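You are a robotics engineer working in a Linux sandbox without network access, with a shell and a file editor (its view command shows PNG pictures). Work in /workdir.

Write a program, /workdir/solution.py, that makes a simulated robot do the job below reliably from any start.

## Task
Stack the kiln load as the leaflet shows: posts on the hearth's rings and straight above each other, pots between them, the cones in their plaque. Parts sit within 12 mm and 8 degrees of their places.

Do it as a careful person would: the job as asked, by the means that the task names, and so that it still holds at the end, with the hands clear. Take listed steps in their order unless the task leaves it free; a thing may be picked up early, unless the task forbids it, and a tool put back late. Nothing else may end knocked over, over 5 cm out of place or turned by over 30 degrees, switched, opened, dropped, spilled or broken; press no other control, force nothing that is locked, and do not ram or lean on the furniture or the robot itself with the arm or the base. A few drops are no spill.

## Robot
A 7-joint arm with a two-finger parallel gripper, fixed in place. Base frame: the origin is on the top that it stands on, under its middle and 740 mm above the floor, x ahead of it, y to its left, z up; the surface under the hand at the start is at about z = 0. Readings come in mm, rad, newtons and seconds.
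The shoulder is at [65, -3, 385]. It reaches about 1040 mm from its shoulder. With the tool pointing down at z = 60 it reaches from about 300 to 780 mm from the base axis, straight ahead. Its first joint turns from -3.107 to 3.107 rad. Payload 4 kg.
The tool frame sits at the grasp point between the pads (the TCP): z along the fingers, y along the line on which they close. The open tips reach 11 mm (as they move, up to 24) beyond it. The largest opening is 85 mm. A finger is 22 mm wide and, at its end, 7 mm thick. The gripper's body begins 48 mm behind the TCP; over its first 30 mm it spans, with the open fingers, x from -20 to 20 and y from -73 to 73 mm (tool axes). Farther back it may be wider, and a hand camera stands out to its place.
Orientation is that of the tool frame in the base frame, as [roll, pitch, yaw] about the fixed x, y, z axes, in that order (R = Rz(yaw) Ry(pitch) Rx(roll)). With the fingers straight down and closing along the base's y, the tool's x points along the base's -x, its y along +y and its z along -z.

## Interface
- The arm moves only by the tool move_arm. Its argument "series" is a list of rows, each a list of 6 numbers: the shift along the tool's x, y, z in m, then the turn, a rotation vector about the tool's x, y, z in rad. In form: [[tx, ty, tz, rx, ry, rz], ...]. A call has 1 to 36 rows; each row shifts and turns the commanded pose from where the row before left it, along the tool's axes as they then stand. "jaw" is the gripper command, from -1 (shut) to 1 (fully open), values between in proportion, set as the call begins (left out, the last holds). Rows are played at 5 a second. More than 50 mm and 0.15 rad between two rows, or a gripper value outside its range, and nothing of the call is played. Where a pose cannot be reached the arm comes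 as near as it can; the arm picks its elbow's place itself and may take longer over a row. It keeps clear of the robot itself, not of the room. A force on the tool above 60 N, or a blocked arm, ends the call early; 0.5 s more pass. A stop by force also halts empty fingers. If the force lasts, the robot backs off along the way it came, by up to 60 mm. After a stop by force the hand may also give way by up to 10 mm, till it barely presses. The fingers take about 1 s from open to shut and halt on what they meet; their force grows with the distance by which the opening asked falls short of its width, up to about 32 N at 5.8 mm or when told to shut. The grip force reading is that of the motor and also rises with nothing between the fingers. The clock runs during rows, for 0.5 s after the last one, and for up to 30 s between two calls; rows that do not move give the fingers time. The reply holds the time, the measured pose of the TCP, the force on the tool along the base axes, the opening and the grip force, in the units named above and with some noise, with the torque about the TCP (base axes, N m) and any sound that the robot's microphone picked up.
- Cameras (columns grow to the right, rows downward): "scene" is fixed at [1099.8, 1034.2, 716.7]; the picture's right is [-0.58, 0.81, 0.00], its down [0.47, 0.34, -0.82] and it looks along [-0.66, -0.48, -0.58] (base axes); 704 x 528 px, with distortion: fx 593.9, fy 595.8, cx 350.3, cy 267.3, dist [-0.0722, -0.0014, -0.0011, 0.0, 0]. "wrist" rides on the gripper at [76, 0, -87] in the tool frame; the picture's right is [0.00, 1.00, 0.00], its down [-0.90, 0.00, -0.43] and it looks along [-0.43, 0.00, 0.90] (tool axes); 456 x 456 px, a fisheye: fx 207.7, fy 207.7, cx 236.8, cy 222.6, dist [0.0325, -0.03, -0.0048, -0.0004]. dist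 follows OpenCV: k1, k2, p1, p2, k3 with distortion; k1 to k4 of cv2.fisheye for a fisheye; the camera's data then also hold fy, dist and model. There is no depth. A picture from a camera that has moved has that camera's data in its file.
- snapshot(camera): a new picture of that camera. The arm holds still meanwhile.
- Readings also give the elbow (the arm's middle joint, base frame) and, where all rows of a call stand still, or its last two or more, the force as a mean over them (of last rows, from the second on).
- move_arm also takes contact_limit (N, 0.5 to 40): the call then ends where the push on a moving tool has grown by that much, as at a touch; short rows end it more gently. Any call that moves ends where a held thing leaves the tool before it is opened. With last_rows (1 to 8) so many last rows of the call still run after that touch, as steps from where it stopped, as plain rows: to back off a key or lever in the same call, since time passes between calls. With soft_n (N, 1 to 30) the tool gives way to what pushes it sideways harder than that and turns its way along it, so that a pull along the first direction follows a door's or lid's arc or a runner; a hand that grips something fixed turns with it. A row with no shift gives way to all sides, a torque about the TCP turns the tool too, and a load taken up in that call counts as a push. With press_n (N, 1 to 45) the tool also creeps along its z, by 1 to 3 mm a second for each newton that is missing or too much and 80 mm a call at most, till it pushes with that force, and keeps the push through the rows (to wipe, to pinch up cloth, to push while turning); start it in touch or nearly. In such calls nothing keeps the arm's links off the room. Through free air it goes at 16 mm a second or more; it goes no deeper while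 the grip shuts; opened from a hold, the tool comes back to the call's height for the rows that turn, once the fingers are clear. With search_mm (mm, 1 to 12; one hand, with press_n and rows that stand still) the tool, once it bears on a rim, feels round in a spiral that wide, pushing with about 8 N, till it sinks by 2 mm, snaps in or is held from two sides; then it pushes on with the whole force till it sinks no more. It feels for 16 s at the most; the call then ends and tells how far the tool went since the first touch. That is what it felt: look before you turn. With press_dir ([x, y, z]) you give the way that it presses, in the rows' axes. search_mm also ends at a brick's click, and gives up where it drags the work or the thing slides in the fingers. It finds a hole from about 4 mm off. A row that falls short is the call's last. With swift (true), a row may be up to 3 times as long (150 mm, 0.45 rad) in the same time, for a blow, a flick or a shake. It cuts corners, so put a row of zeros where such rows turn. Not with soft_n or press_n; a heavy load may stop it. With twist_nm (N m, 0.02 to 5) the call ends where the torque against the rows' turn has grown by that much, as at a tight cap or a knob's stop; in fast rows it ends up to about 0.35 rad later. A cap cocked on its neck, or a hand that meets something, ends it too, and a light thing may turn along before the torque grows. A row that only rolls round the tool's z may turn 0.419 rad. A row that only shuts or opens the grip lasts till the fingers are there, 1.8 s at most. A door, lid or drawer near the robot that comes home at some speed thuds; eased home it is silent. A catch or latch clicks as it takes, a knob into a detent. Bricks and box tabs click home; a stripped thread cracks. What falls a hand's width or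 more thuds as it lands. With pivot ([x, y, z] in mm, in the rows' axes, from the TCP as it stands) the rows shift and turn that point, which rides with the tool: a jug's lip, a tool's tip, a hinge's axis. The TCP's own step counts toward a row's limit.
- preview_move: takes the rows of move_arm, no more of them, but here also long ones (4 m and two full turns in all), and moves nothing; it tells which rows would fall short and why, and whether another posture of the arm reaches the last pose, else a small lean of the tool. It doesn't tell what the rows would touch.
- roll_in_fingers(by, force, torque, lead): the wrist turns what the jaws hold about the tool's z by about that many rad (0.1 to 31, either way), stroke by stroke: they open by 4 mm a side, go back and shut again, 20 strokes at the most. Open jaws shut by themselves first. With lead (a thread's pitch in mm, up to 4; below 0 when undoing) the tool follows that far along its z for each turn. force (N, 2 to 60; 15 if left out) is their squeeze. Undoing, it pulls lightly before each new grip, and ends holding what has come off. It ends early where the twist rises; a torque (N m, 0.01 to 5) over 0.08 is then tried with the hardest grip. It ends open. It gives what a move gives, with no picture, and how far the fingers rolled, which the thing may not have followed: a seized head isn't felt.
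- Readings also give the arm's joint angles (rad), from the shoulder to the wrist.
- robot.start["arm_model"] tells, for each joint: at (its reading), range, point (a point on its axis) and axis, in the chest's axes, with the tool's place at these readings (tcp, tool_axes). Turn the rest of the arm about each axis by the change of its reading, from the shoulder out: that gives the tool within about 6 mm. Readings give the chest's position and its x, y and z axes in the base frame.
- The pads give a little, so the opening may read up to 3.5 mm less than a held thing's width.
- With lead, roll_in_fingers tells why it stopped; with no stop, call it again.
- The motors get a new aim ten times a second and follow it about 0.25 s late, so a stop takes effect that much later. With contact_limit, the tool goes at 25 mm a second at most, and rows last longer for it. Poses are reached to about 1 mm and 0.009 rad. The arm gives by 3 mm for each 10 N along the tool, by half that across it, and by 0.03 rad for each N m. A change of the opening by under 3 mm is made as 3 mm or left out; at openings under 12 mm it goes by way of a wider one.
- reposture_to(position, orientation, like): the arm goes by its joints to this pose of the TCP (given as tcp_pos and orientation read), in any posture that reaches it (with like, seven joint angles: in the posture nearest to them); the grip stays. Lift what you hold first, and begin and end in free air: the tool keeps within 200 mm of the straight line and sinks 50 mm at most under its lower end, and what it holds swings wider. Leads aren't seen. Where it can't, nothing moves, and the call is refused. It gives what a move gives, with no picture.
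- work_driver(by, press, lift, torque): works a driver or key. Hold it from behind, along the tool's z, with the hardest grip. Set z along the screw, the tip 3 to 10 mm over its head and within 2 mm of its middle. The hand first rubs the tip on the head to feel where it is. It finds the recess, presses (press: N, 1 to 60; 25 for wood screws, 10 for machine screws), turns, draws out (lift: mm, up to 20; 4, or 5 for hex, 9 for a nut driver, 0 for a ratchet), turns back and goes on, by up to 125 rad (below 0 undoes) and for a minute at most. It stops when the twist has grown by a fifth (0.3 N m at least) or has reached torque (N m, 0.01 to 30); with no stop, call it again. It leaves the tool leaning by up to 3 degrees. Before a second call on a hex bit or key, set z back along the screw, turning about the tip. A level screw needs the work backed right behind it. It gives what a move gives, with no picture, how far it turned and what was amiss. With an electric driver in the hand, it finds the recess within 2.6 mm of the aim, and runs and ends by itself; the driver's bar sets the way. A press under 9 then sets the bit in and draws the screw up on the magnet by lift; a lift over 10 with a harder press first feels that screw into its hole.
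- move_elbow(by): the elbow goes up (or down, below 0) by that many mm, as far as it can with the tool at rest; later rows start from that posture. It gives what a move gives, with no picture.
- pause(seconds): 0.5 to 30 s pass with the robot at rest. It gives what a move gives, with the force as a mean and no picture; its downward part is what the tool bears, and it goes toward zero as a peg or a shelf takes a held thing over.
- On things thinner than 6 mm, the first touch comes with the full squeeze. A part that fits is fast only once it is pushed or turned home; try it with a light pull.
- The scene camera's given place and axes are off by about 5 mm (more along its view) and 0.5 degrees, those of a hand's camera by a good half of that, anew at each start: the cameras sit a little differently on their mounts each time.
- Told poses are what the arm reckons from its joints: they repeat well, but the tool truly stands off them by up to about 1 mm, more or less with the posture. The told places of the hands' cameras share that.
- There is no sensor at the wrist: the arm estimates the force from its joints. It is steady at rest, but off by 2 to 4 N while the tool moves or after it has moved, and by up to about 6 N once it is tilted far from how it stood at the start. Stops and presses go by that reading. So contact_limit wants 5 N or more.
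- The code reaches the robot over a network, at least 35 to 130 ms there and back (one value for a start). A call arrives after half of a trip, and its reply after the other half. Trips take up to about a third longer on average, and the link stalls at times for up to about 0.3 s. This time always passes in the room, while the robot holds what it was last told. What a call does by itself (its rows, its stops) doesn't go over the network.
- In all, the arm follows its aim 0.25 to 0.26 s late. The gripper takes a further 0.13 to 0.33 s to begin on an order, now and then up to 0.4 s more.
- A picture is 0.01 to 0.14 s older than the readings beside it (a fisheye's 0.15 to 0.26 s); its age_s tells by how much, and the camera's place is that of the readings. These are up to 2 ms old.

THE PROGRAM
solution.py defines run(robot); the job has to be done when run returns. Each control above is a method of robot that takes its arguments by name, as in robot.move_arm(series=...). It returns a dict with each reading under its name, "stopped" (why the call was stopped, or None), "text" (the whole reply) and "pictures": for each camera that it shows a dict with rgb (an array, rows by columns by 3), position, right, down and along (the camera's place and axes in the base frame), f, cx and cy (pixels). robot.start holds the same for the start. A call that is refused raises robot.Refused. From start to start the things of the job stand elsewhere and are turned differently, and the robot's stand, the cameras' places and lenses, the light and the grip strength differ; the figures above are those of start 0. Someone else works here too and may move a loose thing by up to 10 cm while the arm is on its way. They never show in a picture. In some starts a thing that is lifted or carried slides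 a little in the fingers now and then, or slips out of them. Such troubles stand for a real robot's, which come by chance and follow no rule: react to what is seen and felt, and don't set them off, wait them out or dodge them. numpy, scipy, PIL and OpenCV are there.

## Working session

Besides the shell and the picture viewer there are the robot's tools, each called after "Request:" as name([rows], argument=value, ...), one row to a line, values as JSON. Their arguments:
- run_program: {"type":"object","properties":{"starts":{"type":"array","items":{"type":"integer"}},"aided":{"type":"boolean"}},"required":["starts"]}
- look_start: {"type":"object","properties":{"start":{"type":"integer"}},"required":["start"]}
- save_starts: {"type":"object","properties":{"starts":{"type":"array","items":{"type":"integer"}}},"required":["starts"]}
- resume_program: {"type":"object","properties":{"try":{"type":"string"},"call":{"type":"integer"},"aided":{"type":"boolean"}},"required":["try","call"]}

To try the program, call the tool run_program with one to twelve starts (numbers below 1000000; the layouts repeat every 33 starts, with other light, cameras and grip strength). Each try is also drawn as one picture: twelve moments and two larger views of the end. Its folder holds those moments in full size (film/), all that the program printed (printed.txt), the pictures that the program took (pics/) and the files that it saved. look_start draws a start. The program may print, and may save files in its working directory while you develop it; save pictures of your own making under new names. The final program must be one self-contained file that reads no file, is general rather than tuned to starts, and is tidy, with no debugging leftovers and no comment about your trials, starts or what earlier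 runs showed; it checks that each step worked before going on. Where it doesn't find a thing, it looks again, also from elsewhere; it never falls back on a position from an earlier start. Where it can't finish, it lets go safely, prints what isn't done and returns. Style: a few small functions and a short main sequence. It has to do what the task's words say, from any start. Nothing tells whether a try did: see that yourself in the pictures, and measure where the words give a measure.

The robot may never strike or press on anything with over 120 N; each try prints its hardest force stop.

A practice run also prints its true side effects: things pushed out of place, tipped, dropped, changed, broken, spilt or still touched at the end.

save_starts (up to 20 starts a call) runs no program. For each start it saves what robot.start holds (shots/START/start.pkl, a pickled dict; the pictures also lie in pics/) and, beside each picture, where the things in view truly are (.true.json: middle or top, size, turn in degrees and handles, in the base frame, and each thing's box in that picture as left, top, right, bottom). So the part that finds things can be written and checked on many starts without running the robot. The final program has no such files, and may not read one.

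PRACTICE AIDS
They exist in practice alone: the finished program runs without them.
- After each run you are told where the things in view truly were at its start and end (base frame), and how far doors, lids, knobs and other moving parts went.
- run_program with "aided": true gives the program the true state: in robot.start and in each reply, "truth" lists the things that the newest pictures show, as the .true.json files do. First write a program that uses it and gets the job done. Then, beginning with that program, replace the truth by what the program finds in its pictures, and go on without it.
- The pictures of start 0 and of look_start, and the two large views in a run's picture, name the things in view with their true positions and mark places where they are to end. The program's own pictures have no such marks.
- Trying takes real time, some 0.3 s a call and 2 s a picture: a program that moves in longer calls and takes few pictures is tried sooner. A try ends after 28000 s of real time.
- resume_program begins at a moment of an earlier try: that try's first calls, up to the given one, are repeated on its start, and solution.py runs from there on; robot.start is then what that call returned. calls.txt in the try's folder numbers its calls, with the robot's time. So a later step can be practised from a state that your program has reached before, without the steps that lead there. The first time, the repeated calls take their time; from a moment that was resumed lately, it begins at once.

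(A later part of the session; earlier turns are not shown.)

```bash
cd /workdir; ls; cat build.sh; wc -l src/*; for f in a_geom b_parts c_see d_arm e_plan f_job; do echo "== $f"; diff src/$f.py tmp/src_v5/$f.py; done
```

```text
build.sh
cal.py
core.py
dev.py
ed.py
kiln.py
lib.py
mk.sh
motion.py
pics
runs
shapefit.py
shots
solution.py
src
start0
tmp
#!/bin/bash
# kiln.py: for offline work; solution.py: with the recorder, or without the DEV lines if "final" is given
cat src/[a-z]_*.py src/devsay.py > kiln.py
if [ "$1" = final ]; then cat src/[a-z]_*.py | grep -v '# DEV$' > solution.py; else cat src/[a-z]_*.py src/rec.py > solution.py; fi
   66 src/a_geom.py
  163 src/b_parts.py
  288 src/c_see.py
  124 src/d_arm.py
    3 src/devsay.py
  169 src/e_plan.py
   14 src/exp_head.py
  339 src/f_job.py
   58 src/rec.py
 1224 total
== a_geom
== b_parts
68,70c68,70
< YELLOW = Kind("yellow cone", 1, CONE_SHAPE, (0.16, -0.75), 120, lies=96)
< ORANGE = Kind("orange cone", 1, CONE_SHAPE, (0.5, -0.65), 120, lies=96)
< PURPLE = Kind("purple cone", 1, CONE_SHAPE, (0.26, 0.33), 120, lies=96)
---
> YELLOW = Kind("yellow cone", 1, CONE_SHAPE, (0.16, -0.75), 120)
> ORANGE = Kind("orange cone", 1, CONE_SHAPE, (0.5, -0.65), 120)
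> PURPLE = Kind("purple cone", 1, CONE_SHAPE, (0.26, 0.33), 120)
== c_see
238c238
<         return all(other.distance(thing.middle) > 2 for other in others)
---
>         return all(other.distance(thing.middle) > 3 for other in others)
241c241
<         chosen, merit = [], {thing: quality(thing, views) - doubt * thing.fallen for thing in things}
---
>         chosen, merit = [], {thing: quality(thing, views) - 0.1 * thing.fallen for thing in things}
246c246
<     seen, (least, doubt) = [], (0.42, 0.25) if kind in CONES else (0.52, 0.1)
---
>     seen, least = [], 0.42 if kind in CONES else 0.52
250c250
<         margin, spare = (110, 12) if floor.top < BOARD + 1 else (kind.radius + 10, 2)
---
>         margin, spare = (110, 6) if floor.top < BOARD + 1 else (kind.radius + 10, 2)
== d_arm
81c81
<             options["jaw"], self.shut = min(opening / 42.5 - 1, 1.0), opening < 20
---
>             options["jaw"], self.shut = min(opening / 42.5 - 1, 1.0), opening == 0
== e_plan
20d19
<     squeeze: float = 0.0
29c28
<     """The ways to grip a part. A shelf is pinched by its rim; a fallen cone gently, or it squirts out."""
---
>     """The ways to grip a part. A shelf is pinched by its rim."""
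36,39d34
<     elif kind in CONES and thing.fallen:
<         for roll in (0, 180):
<             tool = shift(0, -3.5, 12) @ aim(-90, 88, roll) @ shift(z=-tip_reach(18))
<             found.append(Hold(tool, tool, 18, 36, 30, squeeze=15.5))
== f_job
235,237c235
<     if hold.squeeze:
<         arm.feel_down(shift(z=-5) @ move.grasp)
<     arm.play([], opening=hold.squeeze)
---
>     arm.play([], opening=0)
```

```bash
cd /workdir; cat src/a_geom.py src/b_parts.py
```

```text
"""Stacks the kiln load as the leaflet shows. Lengths are in mm; poses are 4 x 4 matrices in the base frame."""
from contextlib import suppress
from dataclasses import dataclass
from itertools import product

import cv2
import numpy as np
from numpy.linalg import inv, norm
from scipy.spatial.transform import Rotation


# ---------------------------------------------------------------- poses

def shift(x=0.0, y=0.0, z=0.0):
    pose = np.eye(4)
    pose[:3, 3] = x, y, z
    return pose


def spin(vector):
    pose = np.eye(4)
    pose[:3, :3] = cv2.Rodrigues(np.array(vector, float))[0]
    return pose


def turn(axis, degrees):
    return spin(np.eye(3)["xyz".index(axis)] * np.radians(degrees))


def turned(pose, rotation):
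    """The pose turned on the spot, about the base's axes."""
    return shift(*pose[:3, 3]) @ rotation @ shift(*-pose[:3, 3]) @ pose


def ring_of_shifts(radius):
    return [shift(*apply(turn("z", yaw), (radius, 0, 0))) for yaw in range(0, 360, 60)]


def rotvec(pose):
    return Rotation.from_matrix(pose[:3, :3]).as_rotvec()


def apply(pose, points):
    return np.asarray(points, float) @ pose[:3, :3].T + pose[:3, 3]


def unit(vectors):
    return vectors / (norm(vectors, axis=-1, keepdims=True) + 1e-12)


def aim(heading, tilt=0.0, roll=0.0):
    """The tool pointing down, its fingers tipped by tilt toward the heading, where its camera is."""
    return turn("z", heading) @ turn("y", -tilt) @ turn("x", 180) @ turn("z", roll)


def bearing(vector):
    return np.degrees(np.arctan2(vector[1], vector[0]))


def lean(pose):
    return np.degrees(np.arccos(np.clip(pose[2, 2], -1, 1)))


def apart(a, b):
    """How far two poses differ; a degree counts as 1.5 mm."""
    return max(norm(a[:3, 3] - b[:3, 3]), 1.5 * np.degrees(norm(rotvec(inv(a) @ b))))

# ---------------------------------------------------------------- the parts

BOARD = 12.0            # top of the board that the parts stand on
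BOARD_TINT = 0.23, -0.21


def lathe(*profile, sides=32, start=0.0):
    """Rings of corners, from the bottom up, for a profile of (radius, height)."""
    angles = np.radians(start + np.arange(sides) * 360 / sides)
    return np.array([np.c_[r * np.cos(angles), r * np.sin(angles), np.full(sides, z)] for r, z in profile])


def box(length, width, height):
    return lathe((0.5 ** 0.5, 0), (0.5 ** 0.5, 1), sides=4, start=45) * [length, width, height]


@dataclass(eq=False)
class Kind:
    """A part's shape, with its origin under its middle and its front toward +y."""
    name: str
    count: int
    rings: np.ndarray
    tint: tuple             # log(red / green), log(blue / green)
    repeat: float = 0.0     # the turn after which it looks the same; 0 if it is round
    mouth: float = 0.0      # a pot's inner radius
    marks: tuple = ()       # circles on its top
    leans: float = 0.0      # its tilt when it rests on an edge
    lies: float = 0.0       # its tilt when it has fallen over

    @property
    def height(self):
        return self.rings[-1, 0, 2]

    @property
    def radius(self):
        return norm(self.rings[..., :2], axis=-1).max()

    @property
    def rim(self):
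        return lathe((self.mouth, self.height))[0] if self.mouth else self.rings[-1]

    def fallen(self):
        """A block that looks from above as the part does when it lies with its top toward -y."""
        side = np.c_[self.rings[..., 0].max(1), self.height / 2 - self.rings[:, 0, 2], np.zeros(len(self.rings))]
        edge = np.r_[side, side[::-1] * [-1, 1, 1]]
        return Kind(self.name, self.count, np.array([edge, edge + [0, 0, -self.rings[..., 1].min()]]), self.tint, 360)


POST_PLACES = [apply(turn("z", angle), (66.5, 0, 0)) for angle in (-90, 30, 150)]
SOCKETS = [(x, 0, 0) for x in (35.7, 0, -35.7)]
CONE_SHAPE = lathe((11.7, 0), (11.7, 16), (3, 60), sides=3, start=90)

HEARTH = Kind("hearth", 1, lathe((103.5, 0), (103.5, 36), sides=6), (0.05, -0.13), 120,
              marks=[lathe((17, 36))[0] + place for place in POST_PLACES])
LEAFLET = Kind("leaflet", 1, box(420, 2, 297), (0.03, -0.06))
TALL = Kind("tall post", 3, lathe((13, 0), (13, 60)), (0.25, -0.38), lies=90)
SHORT = Kind("short post", 3, lathe((13, 0), (13, 40)), (0.09, -0.08), lies=90)
CUP = Kind("cup", 3, lathe((15, 0), (18.8, 6), (22.2, 14), (23.8, 24), (24, 35), (23.7, 46)), (-0.18, 0.23),
           mouth=20, leans=30, lies=85)
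DISH = Kind("dish", 3, lathe((15, 0), (19, 4), (23.1, 10), (24.5, 18), (24.7, 28)), (0.73, -0.16),
            mouth=21, leans=35, lies=80)
VASE = Kind("vase", 2, lathe((13.5, 0), (18, 6), (21.7, 14), (22.3, 22), (21.5, 30), (18.2, 38), (13.6, 46),
                             (12.4, 54), (12.7, 62)), (-0.18, -0.2), mouth=9, lies=95)
SHELF = Kind("shelf", 2, lathe((87.5, 0), (87.5, 8), sides=64), (0.19, -0.34), leans=20)
PLAQUE = Kind("plaque", 1, box(108, 34, 16), (0.05, -0.1), 180,
              marks=[lathe((12.5, 16))[0] + socket for socket in SOCKETS])
YELLOW = Kind("yellow cone", 1, CONE_SHAPE, (0.16, -0.75), 120, lies=96)
ORANGE = Kind("orange cone", 1, CONE_SHAPE, (0.5, -0.65), 120, lies=96)
PURPLE = Kind("purple cone", 1, CONE_SHAPE, (0.26, 0.33), 120, lies=96)
CONES = [YELLOW, ORANGE, PURPLE]
PARTS = [SHELF, CUP, DISH, VASE, *CONES, PLAQUE, TALL, SHORT]


@dataclass(eq=False)
class Thing:
    kind: Kind
    pose: np.ndarray

    @property
    def middle(self):
        return apply(self.pose, (0, 0, self.kind.height / 2))

    @property
    def corners(self):
        return apply(self.pose, self.kind.rings.reshape(-1, 3))

    @property
    def top(self):
        return self.corners[:, 2].max()

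    @property
    def upright(self):
        return lean(self.pose) < 6

    @property
    def fallen(self):
        return lean(self.pose) > 60

    def under(self, points, margin=0.0):
        """Whether the points lie over or under the thing."""
        return self.distance(points * [1, 1, 0] + self.middle * [0, 0, 1]) < margin

    def distance(self, points):
        """How far the points are outside the thing."""
        local, rings, half = apply(inv(self.pose), points), self.kind.rings, self.kind.height / 2
        if rings.shape[1] in (4, 6):
            sides = (rings[0] + np.roll(rings[0], 1, 0))[:, :2] / 2
            across = (local[..., :2] @ unit(sides).T - norm(sides, axis=1)).max(-1)
        else:
            radius = np.interp(local[..., 2], rings[:, 0, 2], norm(rings[:, 0, :2], axis=1))
            across = np.hypot(local[..., 0], local[..., 1]) - radius
        along = np.abs(local[..., 2] - half) - half
        return np.hypot(np.maximum(across, 0), np.maximum(along, 0)) + np.minimum(np.maximum(across, along), 0)


def fixture(rings, pose):
    return Thing(Kind("fixture", 1, rings, (0, 0)), pose)


ROBOT_STAND = [fixture(box(220, 354, 36), shift(13, 40, 65)), fixture(lathe((29, 0), (29, 1200)), shift(-50, 173, 0)),
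               fixture(lathe((55, 0), (55, 440)), shift(60, 0, 0))]
TABLE = fixture(box(4000, 4000, 100), shift(z=-100))


def ware_board(hearth):
    """The board that carries the hearth, and its two blocks for the shelves."""
    return [fixture(box(880, 330, BOARD), hearth @ shift(0, 50, -BOARD)),
            *(fixture(box(70, 70, 40), hearth @ shift(x, -20, 0)) for x in (-350, 350))]


def kiln_load(hearth):
    """The leaflet's steps: each part at its place."""
    def layer(post, pot, level):
        return ([(post, x, y, level) for x, y, _ in POST_PLACES] + [(pot, -0.79 * x, -0.79 * y, level) for x, y, _ in POST_PLACES]
                + [(SHELF, 0, 0, level + post.height)])

    places = layer(TALL, CUP, 36) + layer(SHORT, DISH, 104)
    places += [(VASE, 44.5, -27.5, 152), (VASE, -44.5, -27.5, 152), (PLAQUE, 0, 43, 152)]
    places += [(cone, x, 43, 162) for cone, (x, _, _) in zip(CONES, SOCKETS)]
    return [Thing(kind, hearth @ shift(*place)) for kind, *place in places]


# ---------------------------------------------------------------- the hand

def tip_reach(opening):
    """How far the finger tips stand out beyond the TCP."""
    return np.sqrt(57.2 ** 2 - (opening / 2 - 5.3) ** 2) - 33.1


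def hand_balls(opening):
    """The hand and wrist as balls (x, y, z, radius) in the tool frame."""
    y, z = opening / 2, tip_reach(opening)
    corner = (55 + y / 5, -77 - y / 4)
    rods = [((y + 3.5, z - 3.5), (y + 3.5, z - 34), 7.5, 3.7), ((y + 8, z - 42), (y + 25, z - 51), 6, 7.5),
            ((y + 7.5, z - 44), (13, -77), 13, 6.5), ((y + 25, z - 51), corner, 6, 8), (corner, (30, -86), 6, 10)]
    balls = [(x, side * b, c, radius) for start, end, half, radius in rods for b, c in np.linspace(start, end, 5)
             for x in (-half, 0, half) for side in (1, -1)]
    balls += [(a, b, -73, 15) for a, b in product((-18, 18), (-14, 0, 14))] + [(0, b, -92, 30) for b in (-14, 14)]
    balls += [(0, 0, c, 39) for c in range(-115, -320, -24)]
    balls += [(58, b, -158, 21) for b in (-24, 0, 24)] + [(82, 0, -99, 21), (-48, 0, -102, 22)]
    return np.array(balls)
```

```bash
cd /workdir; cat src/c_see.py src/d_arm.py
```

```text
# ---------------------------------------------------------------- seeing

def sample(image, pixels, border=cv2.BORDER_REPLICATE):
    grid = np.atleast_3d(pixels).astype(np.float32) if pixels.ndim == 3 else pixels[None].astype(np.float32)
    values = cv2.remap(image, grid, None, cv2.INTER_LINEAR, borderMode=border)
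    return values if pixels.ndim == 3 else values[0]


def edge_directions(image, noise):
    """Cosine and sine of twice the direction across the edges, fading out where there is only noise."""
    gx, gy = (cv2.Sobel(image, cv2.CV_32F, *order, scale=1 / 8) for order in ((1, 0), (0, 1)))
    xx, xy, yy = (gx * gx).sum(2), (gx * gy).sum(2), (gy * gy).sum(2)
    return np.dstack([xx - yy, 2 * xy]) / (xx + yy + noise ** 2)[..., None]


class Camera:
    """What is learnt about a camera: how it sits on its mount, and its colour cast."""

    def __init__(self):
        self.offset, self.cast = np.eye(4), np.zeros(2)


class View:
    """One picture, with the hand masked out."""

    def __init__(self, picture, camera, tool=None, opening=0.0):
        self.camera, self.fisheye, self.dist = camera, picture["model"] == "fisheye", picture["dist"]
        self.focal, self.centre = np.array([picture["f"], picture["fy"]]), np.array([picture["cx"], picture["cy"]])
        self.told = shift(*picture["position"])
        self.told[:3, :3] = np.transpose([picture["right"], picture["down"], picture["along"]])
        light = np.log(cv2.GaussianBlur(picture["rgb"].astype(np.float32), (0, 0), 0.7) + 8)
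        self.tints = cv2.GaussianBlur(light[..., ::2] - light[..., 1:2], (0, 0), 0.5)
        self.image = np.dstack([light.mean(2), 2 * self.tints])
        self.edges = edge_directions(self.image, 0.025)
        rows, columns = np.indices(self.image.shape[:2])
        self.glare = np.float32(np.clip((np.median(picture["rgb"], axis=2) - 185) / 30, 0, 1))
        self.blank = np.float32(cv2.erode(picture["rgb"].min(2), np.ones((5, 5))) > 246)
        self.clear = np.ones(rows.shape, np.float32)
        if self.fisheye:
            self.clear[np.hypot(columns - self.centre[0], rows - self.centre[1]) > len(rows) / 2 - 5] = 0
            balls = hand_balls(opening)
            centres = apply(tool, balls[balls[:, 2] > -95, :3])
            sizes = self.focal[0] * balls[balls[:, 2] > -95, 3] / norm(centres - self.pose[:3, 3], axis=1)
            for pixel, size in zip(self.project(centres), sizes):
                cv2.circle(self.clear, [int(v) for v in pixel], int(size + 6), 0, -1)

    @property
    def pose(self):
        return self.told @ self.camera.offset

    def project(self, points):
        local = apply(inv(self.pose), points)
        k, flat = self.dist, local[..., :2]
        if self.fisheye:
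            angle = np.minimum(np.arctan2(norm(flat, axis=-1), local[..., 2]), 1.4)[..., None]
            return unit(flat) * angle * np.polyval([*k[::-1], 1], angle ** 2) * self.focal + self.centre
        flat = np.clip(flat / np.maximum(local[..., 2:], 1), -1, 1)
        square = (flat ** 2).sum(-1, keepdims=True)
        return flat * np.polyval([k[1], k[0], 1], square) * self.focal + self.centre

    def shows(self, pixels):
        return sample(self.clear, pixels, cv2.BORDER_CONSTANT) > 0.99

    def likeness(self, kind, pixels):
        """How well the colour at these pixels suits the kind, from 0 to 1. Glare suits every kind a little."""
        miss = sample(self.tints, pixels) - self.camera.cast - kind.tint
        along = miss @ unit(np.array(kind.tint))
        spread = 0.08 + 0.4 * norm(kind.tint)
        off = (along / spread) ** 2 + ((miss ** 2).sum(-1) - along ** 2) / (0.45 * spread) ** 2
        return np.maximum(np.exp(-off / 2), 0.4 * sample(self.glare, pixels))


def outline(thing, view):
    """Points and tangents along a thing's silhouette, its top's edge and its marks, where the view shows them."""
    rings, eye = thing.kind.rings, apply(inv(thing.pose), view.pose[:3, 3])
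    corners = rings.reshape(-1, 3)
    axes = np.linalg.svd([corners.mean(0) - eye])[2]
    rays = (corners - eye) @ axes.T
    hull = cv2.convexHull((rays[:, 1:] / rays[:, :1]).astype(np.float32) * 1000, returnPoints=False).ravel()
    keep = np.abs(hull // rings.shape[1] - np.roll(hull, 1) // rings.shape[1]) <= 1
    loops = [thing.kind.rim, *thing.kind.marks] if eye[2] > thing.kind.height else []
    starts = np.vstack([corners[hull][keep], *loops])
    ways = np.vstack([corners[np.roll(hull, 1)][keep], *(np.roll(loop, 1, 0) for loop in loops)]) - starts
    pixels = view.project(apply(thing.pose, [starts, starts + ways]))
    ends = np.cumsum(norm(pixels[1] - pixels[0], axis=1) + 1e-6)
    count = int(np.clip(ends[-1] / 2, 8, 160))
    index, part = np.divmod(np.interp((np.arange(count) + 0.5) / count * ends[-1], [0, *ends], range(len(ends) + 1)), 1)
    index = index.astype(int)
    points = apply(thing.pose, starts[index] + ways[index] * part[:, None])
    pixels = view.project(points)
    normals = unit(view.project(points + unit(ways[index]) @ thing.pose[:3, :3].T) - pixels)[:, ::-1] * [1, -1]
    shown = view.shows(pixels) & (sample(view.blank, pixels) < 0.5)
    return points[shown], pixels[shown], normals[shown], shown.mean()


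def edge_misses(thing, view, reach):
    """For each outline point: how many pixels the nearest edge is off, and how that changes with the point."""
    points, pixels, normals, _ = outline(thing, view)
    if len(points) < 4:
        return np.zeros((0, 3)), np.zeros((0, 3)), np.zeros(0)
    steps = np.arange(-reach - 0.75, reach + 0.8, 0.25)
    profile = sample(view.image, pixels[:, None] + normals[:, None] * steps[:, None])
    slope = norm(profile[:, 6:] - profile[:, :-6], axis=2)
    left, mid, right = slope[:, :-2], slope[:, 1:-1], slope[:, 2:]
    peaks = np.sqrt(mid) * (mid >= left) * (mid >= right) * (mid > 0.03) * np.exp(-(steps[4:-4] / reach) ** 2)
    rows, best = np.arange(len(points)), peaks.argmax(1)
    a, b, c = left[rows, best], mid[rows, best], right[rows, best]
    misses = steps[4:-4][best] + 0.125 * (a - c) / np.minimum(a - 2 * b + c, -1e-9)
    slopes = ((view.project(points + np.eye(3)[:, None] * 0.1) - pixels) * normals).sum(2).T / 0.1
    found = peaks.max(1) > 0
    return points[found], slopes[found], misses[found]


def adjust(things, views, freedom, frame=None, camera_freedom=np.zeros(6), reaches=(6, 5, 4, 3, 2, 2, 1.5)):
    """Fits the things' outlines to the edges in the views.

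    freedom tells how far each may shift (mm) and turn (rad) along the axes of the frame, by default
    the base's axes at its middle. With camera_freedom the camera's place on its mount is fitted too."""
    scales = np.r_[camera_freedom, np.tile(freedom, len(things))]
    total = np.zeros(len(scales))
    for reach in reaches:
        frames = [shift(*thing.middle) if frame is None else frame for thing in things]
        matrix, vector = np.eye(len(scales)), -total
        for (i, thing), view in product(enumerate(things, 1), views):
            points, slopes, misses = edge_misses(thing, view, reach)
            rows = np.zeros((len(points), len(scales)))
            for column, about, sign in ((0, view.pose, -1), (6 * i, frames[i - 1], 1)):
                moments = np.cross(points - about[:3, 3], slopes)
                rows[:, column:column + 6] = sign * np.c_[slopes @ about[:3, :3], moments @ about[:3, :3]]
            weighted = (rows * scales).T / (1 + (3 * misses / reach) ** 2)
            matrix += weighted @ (rows * scales)
            vector += weighted @ misses
        step = np.linalg.solve(matrix, vector)
        total += step
        moves = [shift(*part[:3]) @ spin(part[3:]) for part in (step * scales).reshape(-1, 6)]
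        views[0].camera.offset = views[0].camera.offset @ moves[0]
        for thing, about, move in zip(things, frames, moves[1:]):
            thing.pose = about @ move @ inv(about) @ thing.pose


def match(thing, views):
    """How well the views bear a thing out: by its edges, by its colour, and how much of it they show."""
    sums = np.zeros(3)
    for view in views:
        _, pixels, normals, share = outline(thing, view)
        if share > 0.3:
            x, y = normals.T
            edges = (sample(view.edges, pixels) * np.c_[x * x - y * y, 2 * x * y]).sum(1)
            inner = view.project(thing.middle) * 0.4 + pixels * 0.6
            sums += share * np.array([edges.mean(), view.likeness(thing.kind, inner).mean(), 1])
    return (*sums[:2] / max(sums[2], 1e-6), sums[2])


def likely_places(kind, views, area, level, count):
    """Upright poses at which the views, seen from above, show the edge of the kind's top and its colour."""
    cell = 2.0 if kind.radius < 40 else 4.0
    low, high = np.array(area[0]), np.array(area[1])
    grid = low + np.dstack(np.meshgrid(*(np.arange(0, span, cell) for span in high - low)))
    yaws = np.arange(0, kind.repeat or 1, 400 / kind.radius)
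    scores, weights = np.zeros((len(yaws), *grid.shape[:2])), 0.3
    for view in views:
        top, body = (view.project(np.dstack([grid, np.full(grid.shape[:2], level + part * kind.height)]))
                     for part in (1, 0.4))
        shown = view.shows(top).astype(np.float32)
        edges = edge_directions(sample(view.image, top), 0.025) * shown[..., None]
        likeness, size = view.likeness(kind, body).astype(np.float32) * view.shows(body), 0.5 * kind.radius / cell
        blobs = cv2.GaussianBlur(likeness, (0, 0), min(size, 5)) - cv2.GaussianBlur(likeness, (0, 0), 2.2 * size)
        rims = [rim_scores(edges, apply(turn("z", yaw), kind.rim)[:, :2] / cell) for yaw in yaws]
        scores = scores + np.array([cv2.dilate(rim + blobs, np.ones((3, 3))) for rim in rims]) * shown
        weights = weights + shown
    best, poses = cv2.GaussianBlur((scores / weights).max(0), (0, 0), 1), []
    for _ in range(count):
        row, column = np.unravel_index(best.argmax(), best.shape)
        poses.append(shift(*grid[row, column], level) @ turn("z", yaws[scores[:, row, column].argmax()]))
        cv2.circle(best, (int(column), int(row)), int(max(kind.radius / 2, 20) / cell), -1, -1)
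    return poses


def rim_scores(edges, polygon):
    """At each cell, how well the edge directions round it follow the polygon."""
    half = int(np.abs(polygon).max()) + 2
    template = np.zeros((2 * half + 1, 2 * half + 1, 2), np.float32)
    for a, b in zip(polygon, np.roll(polygon, 1, 0)):
        angle = 2 * np.radians(bearing(b - a) + 90)
        cv2.line(template, *(np.round([a, b]).astype(int) + half).tolist(), (np.cos(angle), np.sin(angle)))
    template /= max(norm(template, axis=2).sum(), 30)
    return sum(cv2.filter2D(edges[..., i], -1, template[..., i], borderType=cv2.BORDER_CONSTANT) for i in (0, 1))


def freedom(kind, rise=0.0, tilt=0.0):
    """How far a standing thing may shift and turn in a fit."""
    return np.array([20, 20, rise, tilt, tilt, 0.4 if kind.repeat or tilt else 0])


def quality(thing, views):
    edges, colour, shown = match(thing, views)
    return edges * min(1.0, colour / 0.4) * min(1.0, shown / 0.5)


def best_fit(kind, poses, views, free, frame=None):
    things = [Thing(kind, pose) for pose in poses]
    for thing in things:
        adjust([thing], views, free, frame, reaches=(5, 5, 4, 3, 2, 1.5))
    return max(things, key=lambda thing: quality(thing, views))


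def resting(kind, pose, floor):
    """The pose let down till the part bears on the floor, or on what that stands on."""
    points = apply(pose, np.linspace(kind.rings * [0, 0, 1], kind.rings, 5).reshape(-1, 3))
    return shift(z=(np.where(floor.under(points), floor.top, floor.pose[2, 3]) - points[:, 2]).max()) @ pose


def tipped(kind, middle, yaw, tilt, floor):
    return resting(kind, shift(*middle) @ turn("z", yaw) @ turn("x", tilt) @ shift(z=-kind.height / 2), floor)


def standing(kind, pose, views, floor):
    """The best fit of a part that stands near the pose, or that leans there if the views bear that out better."""
    poses = [resting(kind, pose @ turn("z", yaw), floor) for yaw in range(0, 120 if kind in CONES else 1, 30)]
    thing = Thing(kind, resting(kind, best_fit(kind, poses, views, freedom(kind)).pose, floor))
    if not kind.leans or not 0.15 < quality(thing, views) < 0.85:
        return thing
    poses = [tipped(kind, thing.middle, yaw, kind.leans, floor) for yaw in range(0, 360, 30)]
    other = best_fit(kind, poses, views, freedom(kind, rise=3, tilt=0.2))
    return other if lean(other.pose) > 12 and quality(other, views) > quality(thing, views) + 0.06 else thing


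def lying(kind, pose, views, floor):
    """The best fit of a part that lies about along the pose's y."""
    poses = [tipped(kind, pose[:3, 3], bearing(pose[:3, 0]) + yaw, kind.lies, floor) for yaw in (0, -15, 15, 180)]
    return best_fit(kind, poses, views, freedom(kind, rise=2, tilt=0.2))


def find_parts(kind, count, views, floors, known):
    """Up to count parts of a kind on or beside the floors, other than the things already known."""
    def is_new(thing, others):
        return all(other.distance(thing.middle) > 2 for other in others)

    def best(things, least):
        chosen, merit = [], {thing: quality(thing, views) - doubt * thing.fallen for thing in things}
        for thing in sorted(things, key=merit.get, reverse=True):
            chosen += [thing] * bool(merit[thing] > least and is_new(thing, known + chosen))
        return chosen[:count]

    seen, (least, doubt) = [], (0.42, 0.25) if kind in CONES else (0.52, 0.1)
    for (shape, fit), floor in product([(kind, standing)] + [(kind.fallen(), lying)] * bool(kind.lies), floors):
        if len(best(seen, least + 0.2)) == count:
            break
        margin, spare = (110, 12) if floor.top < BOARD + 1 else (kind.radius + 10, 2)
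        area = floor.corners.min(0)[:2] - margin, floor.corners.max(0)[:2] + margin
        for pose in likely_places(shape, views, area, floor.top, count + spare):
            guess = Thing(shape, pose)
            if is_new(guess, known) and match(guess, views)[1] > 0.15 and len(best(seen, least + 0.2)) < count:
                seen.append(fit(kind, pose, views, floor))
                say('      guess', kind.name, fit.__name__, seen[-1].middle, round(lean(seen[-1].pose)), round(quality(seen[-1], views), 2)) if quality(seen[-1], views) > 0.35 else 0  # DEV
    return best(seen, least)


def find_hearth(views):
    """The hearth, turned so that its board lies round it as the views show; or None."""
    places = likely_places(HEARTH, views, [(-300, -900), (1000, 900)], BOARD, 3)
    hearth = best_fit(HEARTH, [pose @ turn("z", yaw) for pose in places for yaw in (0, 60)], views, freedom(HEARTH))
    poses = [hearth.pose @ turn("z", yaw) for yaw in range(0, 360, 60)]
    boards = [ware_board(pose)[0] for pose in poses]
    for board in boards:
        adjust([board], views, freedom(HEARTH))
    edges = [match(board, views)[0] for board in boards]
    say('   board', np.array(edges), match(hearth, views)[0])  # DEV
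    return Thing(HEARTH, poses[np.argmax(edges)]) if min(max(edges), match(hearth, views)[0]) > 0.35 else None


def find_leaflet(views, hearth):
    """The white sheet that leans behind the board, by its being bluer than the table round it."""
    rim = np.array([(x, 0, 0) for x in range(-200, 201, 20)] + [(x, 0, z) for x in (-210, 210) for z in range(10, 290, 14)])
    inward = np.array([(-np.sign(x), 0, 0) if z else (0, 0, 1) for x, _, z in rim]) * 10
    stands = np.array([hearth.pose @ turn("z", yaw) @ turn("x", 30) for yaw in range(-36, 37, 4)])
    offsets = np.array([(x, y, -BOARD) for x in range(-450, 451, 15) for y in range(-330, -100, 10)])
    offsets = offsets @ hearth.pose[:3, :3].T
    scores = 0
    for view in views:
        inner, outer = (view.project((offsets[None, :, None] + np.array([apply(stand, points) for stand in stands])[:, None])
                                     .reshape(-1, len(rim), 3)) for points in (rim + inward, rim - inward))
        steps = (sample(view.image, inner) - sample(view.image, outer)) @ [0.5, -0.25, 0.5]
        scores = scores + (np.clip(steps, -0.25, 0.25) * view.shows(inner) * view.shows(outer)).sum(1)
    best = zip(*np.divmod(np.argsort(-scores)[:8], len(offsets)))
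    return best_fit(LEAFLET, [shift(*offsets[j]) @ stands[i] for i, j in best], views, np.array([20, 20, 0, 0, 0, 0.2]))



# ---------------------------------------------------------------- the arm

class Trouble(Exception):
    """A step did not work out."""


def through(poses, step):
    """Poses a row apart on straight lines through the given ones, without the first."""
    found = []
    for a, b in zip(poses, poses[1:]):
        way, about = b[:3, 3] - a[:3, 3], rotvec(b @ inv(a))
        count = int(max(norm(way), norm(about) / 0.003) / step) + 1
        found += [shift(*part * way) @ turned(a, spin(part * about)) for part in np.arange(1, count + 1) / count]
    return found


class Arm:
    """Moves the arm, and relates its joint angles to the tool's pose."""

    def __init__(self, robot):
        self.robot, self.reading, model = robot, robot.start, robot.start["arm_model"]
        points = np.add([*model["point"], model["tcp"]], robot.start["chest position"])
        self.shoulder, self.lengths = np.r_[points[0, :2], points[1, 2]], norm(np.diff(points[1::2], axis=0), axis=1)
        self.limits = np.array(model["range"])
        self.limits[0, 1] = 1.83        # beyond this the upper arm meets the pole on its stand
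        self.pose, self.shut = self.measured, False

    @property
    def measured(self):
        return shift(*self.reading["tcp_pos"]) @ spin(Rotation.from_euler("xyz", self.reading["orientation"]).as_rotvec())

    @property
    def joints(self):
        return np.array(self.reading["joint angles"])

    @property
    def width(self):
        return self.reading["gripper_width"]

    @property
    def holding(self):
        return self.shut and self.width > 4

    def slack(self, joints):
        return np.minimum(joints - self.limits[:, 0], self.limits[:, 1] - joints).min(-1)

    def forward(self, joints):
        """The tool's poses, the elbow's and the wrist's places for rows of joint angles."""
        upper = Rotation.from_euler("ZYZ", joints[:, :3] * [1, 1, -1])
        fore = upper * Rotation.from_rotvec(joints[:, 3:4] * [0, 1, 0])
        hand = fore * Rotation.from_euler("ZYZ", joints[:, 4:] * [-1, 1, -1] + [0, 0, np.pi])
        links = [link.apply([0, 0, length]) for link, length in zip((upper, fore, hand), self.lengths)]
        elbow, wrist, tool = self.shoulder + np.cumsum(links, axis=0)
        poses = np.tile(np.eye(4), (len(joints), 1, 1))
        poses[:, :3, :3], poses[:, :3, 3] = hand.as_matrix(), tool
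        return poses, elbow, wrist

    def postures(self, poses, twist=0.0):
        """Joint angles for tool poses: the elbow up but away from the pole, the fifth joint near twist."""
        a, b, c = self.lengths
        x, y, z = (wrist := poses[:, :3, 3] - c * poses[:, :3, 2] - self.shoulder).T
        elbow = np.arccos(np.clip((x * x + y * y + z * z - a * a - b * b) / (2 * a * b), -1, 1))
        pitch = np.arctan2(np.hypot(x, y), z) - np.arctan2(b * np.sin(elbow), a + b * np.cos(elbow))
        swivel = Rotation.from_rotvec(unit(wrist) * 1.6 * np.maximum(np.arctan2(y, x) - 1.66, 0)[:, None])
        arm = np.c_[np.arctan2(y, x), pitch, 0 * x]
        upper = swivel * Rotation.from_euler("ZYZ", arm)
        arm = np.where(swivel.magnitude()[:, None] > 0, upper.as_euler("ZYZ") * [1, 1, -1], arm)
        fore = upper * Rotation.from_rotvec(elbow[:, None] * [0, 1, 0])
        fifth, sixth, seventh = (fore.inv() * Rotation.from_matrix(poses[:, :3, :3])).as_euler("ZYZ").T
        flip = np.cos(fifth + twist) < 0
        fifth, seventh = (np.angle(np.exp(1j * (np.pi * flip - angle))) for angle in (fifth, seventh - np.pi))
        return np.c_[arm, elbow, fifth, np.where(flip, -sixth, sixth), seventh]

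    def play(self, poses, opening=None, **options):
        """Runs through the poses and comes to rest; tells why it was stopped, if it was."""
        steps = [inv(a) @ b for a, b in zip([self.pose] + poses, poses)]
        rows = [np.r_[step[:3, 3] / 1000, rotvec(step)].tolist() for step in steps] + [[0.0] * 6] * (1 + bool(poses))
        if opening is not None:
            options["jaw"], self.shut = min(opening / 42.5 - 1, 1.0), opening < 20
        for first in range(0, len(rows), 36):
            self.reading = self.robot.move_arm(series=rows[first:first + 36], **options)
            if self.reading["stopped"]:
                self.pose = self.measured
                return self.reading["stopped"]
        self.pose = ([self.pose] + poses)[-1]

    def confirm(self, stopped):
        """Raises Trouble unless the arm got there. Near full stretch it needs a moment to settle."""
        if not stopped and apart(self.pose, self.measured) > 3:
            stopped = self.play([self.pose] * 3)
        if stopped or apart(self.pose, self.measured) > 8:
            self.pose = self.measured
            raise Trouble(stopped or "the arm fell short")

    def go(self, *goals, step=40.0, **options):
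        """Goes straight through the goals."""
        self.confirm(self.play(through([self.pose, *goals], step), **options))

    def feel_down(self, goal):
        """Goes slowly to the goal; tells whether it met something on the way."""
        return bool(self.play(through([self.pose, goal], 1.5), contact_limit=6))

    def swing(self, posture):
        """Goes straight by the joints to the posture, in short stretches."""
        count = int(np.abs(posture - self.joints)[:6].max() / 0.7) + 1
        for joints in np.linspace(self.joints, posture, count + 1)[1:]:
            pose = self.forward(joints[None])[0][0]
            angles = Rotation.from_matrix(pose[:3, :3]).as_euler("xyz")
            try:
                self.reading = self.robot.reposture_to(position=pose[:3, 3].tolist(), orientation=angles.tolist(),
                                                       like=joints.tolist())
                self.pose = pose
                self.confirm(self.reading["stopped"])
            except self.robot.Refused:
                say('   REFUSED hop', joints)  # DEV
                self.go(*self.forward(np.linspace(self.joints, joints, 9)[1:])[0])

    def get_ready(self):
        """Rises, clear of the pole, and takes the usual posture with the camera facing outward."""
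        x, y, z = apply(turn("z", min(60 - bearing(self.pose[:3, 3]), 0)), self.pose[:3, 3])
        self.go(shift(z=max(280 - z, 0)) @ self.pose, shift(*np.subtract((x, y, 390), self.pose[:3, 3])) @ self.pose)
        self.swing(self.postures((shift(x, y, 390) @ aim(bearing((x, y))))[None])[0])
```

```bash
cd /workdir; cat src/e_plan.py; cat tmp/rec_plain.py
```

```text
# ---------------------------------------------------------------- planning

CARRY_LEVEL = BOARD + VASE.height       # nothing that stands loose on the board is higher
ABOVE = 30.0                            # a part is felt down from this high, as it may have slid in the fingers
# Grips: the part's width, the height on it, and how far the finger tips go beyond that.
GRIPS = {TALL: [(26, 46, 16)], SHORT: [(26, 28, 14)], CUP: [(48, 34, 14)], DISH: [(49, 22, 13)],
         VASE: [(44, 22, 12), (25, 56, 8)], PLAQUE: [(34, 11, 7)], **dict.fromkeys(CONES, [(17.5, 15, 5.3)])}


@dataclass
class Hold:
    """The tool's pose in a part's frame as the fingers close and once it hangs in them, and the fingers' widths."""
    closing: np.ndarray
    carrying: np.ndarray
    width: float
    opening: float
    release: float
    squeeze: float = 0.0


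def sloped(degrees):
    """A shelf resting on its far side with the gripped side raised, which keeps the knuckles off the board."""
    return shift(x=-70) @ turn("y", -degrees) @ shift(x=70)


def holds(thing):
    """The ways to grip a part. A shelf is pinched by its rim; a fallen cone gently, or it squirts out."""
    kind, found = thing.kind, []
    if kind is SHELF:
        for roll in (90, -90):
            level = shift(85.5, 0, 4) @ aim(180, 90, roll)
            on_block = [Hold(shift(81, 0, 6) @ aim(180, tilt, roll), level, 8, 70 - tilt / 2, 42) for tilt in (62, 55)]
            found += on_block if thing.top < 100 else [Hold(sloped(3) @ level, level, 8, 36, 42)]
    elif kind in CONES and thing.fallen:
        for roll in (0, 180):
            tool = shift(0, -3.5, 12) @ aim(-90, 88, roll) @ shift(z=-tip_reach(18))
            found.append(Hold(tool, tool, 18, 36, 30, squeeze=15.5))
    else:
        tilts = (45, 60, 75) + ((90, 115, 135, -65, -90, -115) if thing.fallen else (0, 15, -15, 30, -30))
        for (width, height, beyond), tilt, heading in product(GRIPS[kind], tilts, (0, 180) if kind in CONES else (0,)):
            overlap = min(beyond, 6) if abs(tilt) > 40 else beyond
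            tool = shift(0, 2.9 * (kind in CONES), height) @ aim(heading, tilt) @ shift(z=overlap - tip_reach(width))
            found.append(Hold(tool, tool, width, width + 16, width + 12))
    return found


def way_out(grasp):
    """The open hand draws back from a part, then rises to where its camera sees it well."""
    near = grasp @ shift(z=-40)
    return [near, shift(z=45) @ near]


def gaps(poses, balls, obstacles):
    """The gap between the balls and each obstacle (first axis) at each of the tool's poses; 99 if it is wide."""
    points = (poses[..., :3, :3] @ balls[:, :3].T + poses[..., :3, 3:]).swapaxes(-1, -2)
    low, high = (pick(points.reshape(-1, 3) + sign * 65, axis=0) for pick, sign in ((np.min, -1), (np.max, 1)))
    found = np.full((len(obstacles), *poses.shape[:-2]), 99.0)
    for i, obstacle in enumerate(obstacles):
        if (obstacle.corners.max(0) > low).all() and (obstacle.corners.min(0) < high).all():
            found[i] = (obstacle.distance(points) - balls[:, 3]).min(-1)
    return found


def grasp_costs(arm, grasps, opening, obstacles, slide=np.eye(4)):
    """How awkward each grasp is, for the joints and for what stands round it; infinite if it won't do."""
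    ways = np.array([[grasp, grasp @ shift(z=-20), *way_out(grasp), *(shift(z=rise) @ slide @ grasp for rise in (3, 25, 50))]
                     for grasp in grasps])
    slack = arm.slack(arm.postures(ways.reshape(-1, 4, 4))).reshape(len(grasps), -1).min(1)
    costs, usable = np.full(len(grasps), np.inf), slack > 0.1
    if usable.any():
        room = gaps(ways[usable], hand_balls(opening), obstacles).min(-1)
        costs[usable] = np.where(room.min(0) > 0.5, (np.maximum(14 - room, 0) ** 2).sum(0), np.inf)
    return costs + 150 * np.maximum(0.6 - slack, 0) + 25 * (1 + grasps[:, 2, 2])


def load_balls(opening, kind=None, carrying=None):
    """The hand and the part that it carries, with room for that to slide."""
    corners = apply(inv(carrying), kind.rings[:, ::max(1, kind.rings.shape[1] // 16)].reshape(-1, 3)) if kind else []
    return np.array([*hand_balls(opening), *((*corner, 0 if kind is SHELF else 10) for corner in corners)])


def steeper(pose, tilt):
    """The pose with the fingers no more than tilt from straight down."""
    excess = max(0, 180 - lean(pose) - tilt)
    return turned(pose, spin(unit(np.cross(pose[:3, 2], (0, 0, -1))) * np.radians(excess)))


def clear_over(arm, stops, twists, balls, obstacles):
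    """Raises three tool poses till the joints' straight ways between them are free. Gives their postures, or None."""
    shares = np.maximum(1 - np.abs(np.linspace(0, 2, 25)[:, None] - [0, 1, 2]), 0)
    ceiling = max(420, stops[:, 2, 3].max())
    while stops[:, 2, 3].max() <= ceiling:
        postures = arm.postures(stops, twists)
        poses, elbows, wrists = arm.forward(shares @ postures)
        lowest = (poses[:, 2, :3] @ balls[:, :3].T - balls[:, 3]).min(1) + poses[:, 2, 3]
        forearm = np.min([obstacle.distance(np.linspace(elbows, wrists, 7)).min(0) for obstacle in obstacles], axis=0)
        tight = (lowest < CARRY_LEVEL + 12) | (gaps(poses, balls, obstacles).min(0) < 20) | (forearm < 55)
        if not tight.any():
            return postures if arm.slack(postures).min() > 0.08 else None
        stops[:, 2, 3] += 12 * shares[tight].max(0)
    return None


def route(arm, twist, start, goal, balls, obstacles):
    """A way over everything: the pose to rise to from start, and the postures that lead on to above the goal; or None."""
    first, usual = arm.postures(start[None], twist)[0], arm.postures(goal[None])[0]
    lasts = [last for last in (usual, arm.postures(goal[None], usual[4] + np.pi)[0]) if abs(last[4]) < 2.3]
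    for last, tilt in product(sorted(lasts, key=lambda last: norm(last - first)), (90, 45, 0)):
        middle = steeper(arm.forward((first + last)[None] / 2)[0][0], tilt)
        middle[:3, 3] = (start + goal)[:3, 3] / 2
        stops = np.array([start, middle, goal])
        postures = clear_over(arm, stops, np.linspace(first[4], last[4], 3), balls, obstacles)
        if postures is not None:
            return stops[0], postures
    return None


def draw_out(thing):
    """The shift that brings a part out from under the robot's stand, if it reaches under it."""
    plate, slide = ROBOT_STAND[0], np.zeros(3)
    while plate.under(thing.corners + slide, 10).any():
        slide[:2] += 5 * unit((thing.middle - plate.middle)[:2])
    return shift(*slide)


def lift_off(thing, grasp):
    return [shift(z=rise) @ draw_out(thing) @ grasp for rise in (3, 60 if thing.kind is SHELF else 25)]


@dataclass
class Move:
    """A part, how it is held, the tool's poses for taking it and letting it go, and the pose that it then has."""
    thing: Thing
    hold: Hold
    grasp: np.ndarray
    release: np.ndarray
    goal: np.ndarray


def rehearse(arm, move, scenery):
    """Whether there are ways to the part, and with it to its place."""
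    thing, hold, others = move.thing, move.hold, [each for each in scenery if each is not move.thing]
    fetch = route(arm, arm.joints[4], arm.pose, way_out(move.grasp)[-1], load_balls(max(arm.width, hold.opening)), scenery)
    return fetch and route(arm, fetch[1][-1, 4], lift_off(thing, move.grasp)[-1], shift(z=ABOVE) @ move.release,
                           load_balls(hold.width, thing.kind, hold.carrying), others)


def plan_move(arm, things, place, scenery, skip=0):
    """The least awkward move that brings one of the things to the place, or None; the best few may be skipped."""
    kind, options = place.kind, []
    step, slope = (3, sloped(4)) if kind is SHELF else (kind.repeat or 15, np.eye(4))
    turns = np.array([turn("z", yaw) for yaw in np.arange(0, 360, step)])
    sides = np.r_[turns, shift(z=kind.height) @ turn("x", 180) @ turns] if kind in (TALL, SHORT) else turns
    for thing, hold in ((thing, hold) for thing in things for hold in holds(thing)):
        others = [each for each in scenery if each is not thing]
        grasps, releases = thing.pose @ sides @ hold.closing, place.pose @ turns @ slope @ hold.carrying
        first, last = arm.postures(grasps)[:, 6:], arm.postures(releases)[:, 6]
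        costs = 2 * (np.abs(first - arm.joints[6]) + np.abs(last - first))
        costs += grasp_costs(arm, grasps, hold.opening, others, draw_out(thing))[:, None]
        if np.isfinite(costs).any():
            costs += grasp_costs(arm, releases, hold.release, others)
        options += [(costs[i, j], Move(thing, hold, grasps[i], releases[j], place.pose @ turns[j]))
                    for i, j in np.argwhere(costs < np.inf)]
    options.sort(key=lambda option: option[0])
    ranks = np.unique(np.geomspace(1, len(options), 40).astype(int)) - 1 if options else []
    say('   options', len(options), [round(o[0]) for o in options[:3]])  # DEV
    return next((options[rank][1] for rank in np.roll(ranks, -skip) if rehearse(arm, options[rank][1], scenery)), None)


# ---- development recorder
import pickle as _pk, time as _time
_LOG = open('log.txt', 'w')
def say(*a): print(*a, file=_LOG, flush=True)
class Recorder:
    def __init__(s, robot):
        s.robot, s.start, s.Refused, s.file = robot, robot.start, robot.Refused, open('calls.pkl', 'wb')
        s.count = -1
        s.keep('start', {}, robot.start)
    def keep(s, name, kw, r):
        s.count += 1
        _pk.dump((name, kw, {**r, 'pictures': {c: {k: v for k, v in p.items() if k != 'rgb'} for c, p in r.get('pictures', {}).items()}}), s.file); s.file.flush()
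    def __getattr__(s, name):
        def call(**kw):
            r = getattr(s.robot, name)(**kw); s.keep(name, kw, r); return r
        return call

KEYS = {0: 1099.8, 2: 771.2, 3: 475.3, 4: 651.5, 5: 905.9, 6: 828.0, 7: 463.7, 8: 329.6, 9: 666.7, 10: 394.0, 11: 486.2, 12: 559.9, 13: 440.2, 14: 93.0, 15: 823.4, 16: 322.5, 17: 475.7, 18: 747.1, 19: 708.4, 20: 108.9, 21: 422.6, 22: 267.7, 23: 779.5, 24: 408.5, 25: 1069.0, 26: 545.3, 27: 95.4, 28: 263.3, 29: 551.8, 30: 436.1, 31: -80.3, 32: 587.8, 34: 479.2}
SCHEDULE = {}
_seen = {}
def DROP(bench, move, when):
    n = {v: k for k, v in KEYS.items()}.get(round(float(bench.robot.start['pictures']['scene']['position'][0]), 1))
    key = move.thing.kind.name, when
    _seen[key] = _seen.get(key, 0) + 1
    how = SCHEDULE.get(n, {}).get((*key, _seen[key]))
    if not how: return
    arm = bench.arm; say('DROP', n, key, how)
    if 'off' in how: move.release = shift(*how['off']) @ move.release; return
    if 'down' in how: arm.go(shift(z=how['down']) @ move.release)
    arm.go(shift(*how.get('by', (0, 0, 0))) @ arm.pose)
    arm.go(arm.pose @ turn('y', how.get('tilt', 0)), step=20)
    arm.go(opening=move.hold.opening); arm.go(shift(z=60) @ arm.pose); arm.go(opening=0)
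_run = run
def run(robot):
    try: _run(robot)
    except Exception:
        import traceback; say(traceback.format_exc()); print('CRASH')

_state = {}
_init, _play, _pick = Bench.__init__, Arm.play, pick_up
def _init2(s, robot): _init(s, robot); _state['bench'] = s
def pick_up(bench, move): _state['move'] = move; return _pick(bench, move)
def _play2(s, poses, opening=None, **k):
    b, m = _state['bench'], _state.get('move')
    obs = b.scenery(m.thing if m else None)
    g = gaps(np.array([s.pose] + poses), hand_balls(s.width if not opening else opening), obs).min(1)
    if g.min() < 2: say('   GAP', round(g.min(), 1), obs[g.argmin()].kind.name, 'with', m and m.thing.kind.name, 'call', b.robot.count + 1)
    return _play(s, poses, opening, **k)
Bench.__init__, Arm.play = _init2, _play2
```

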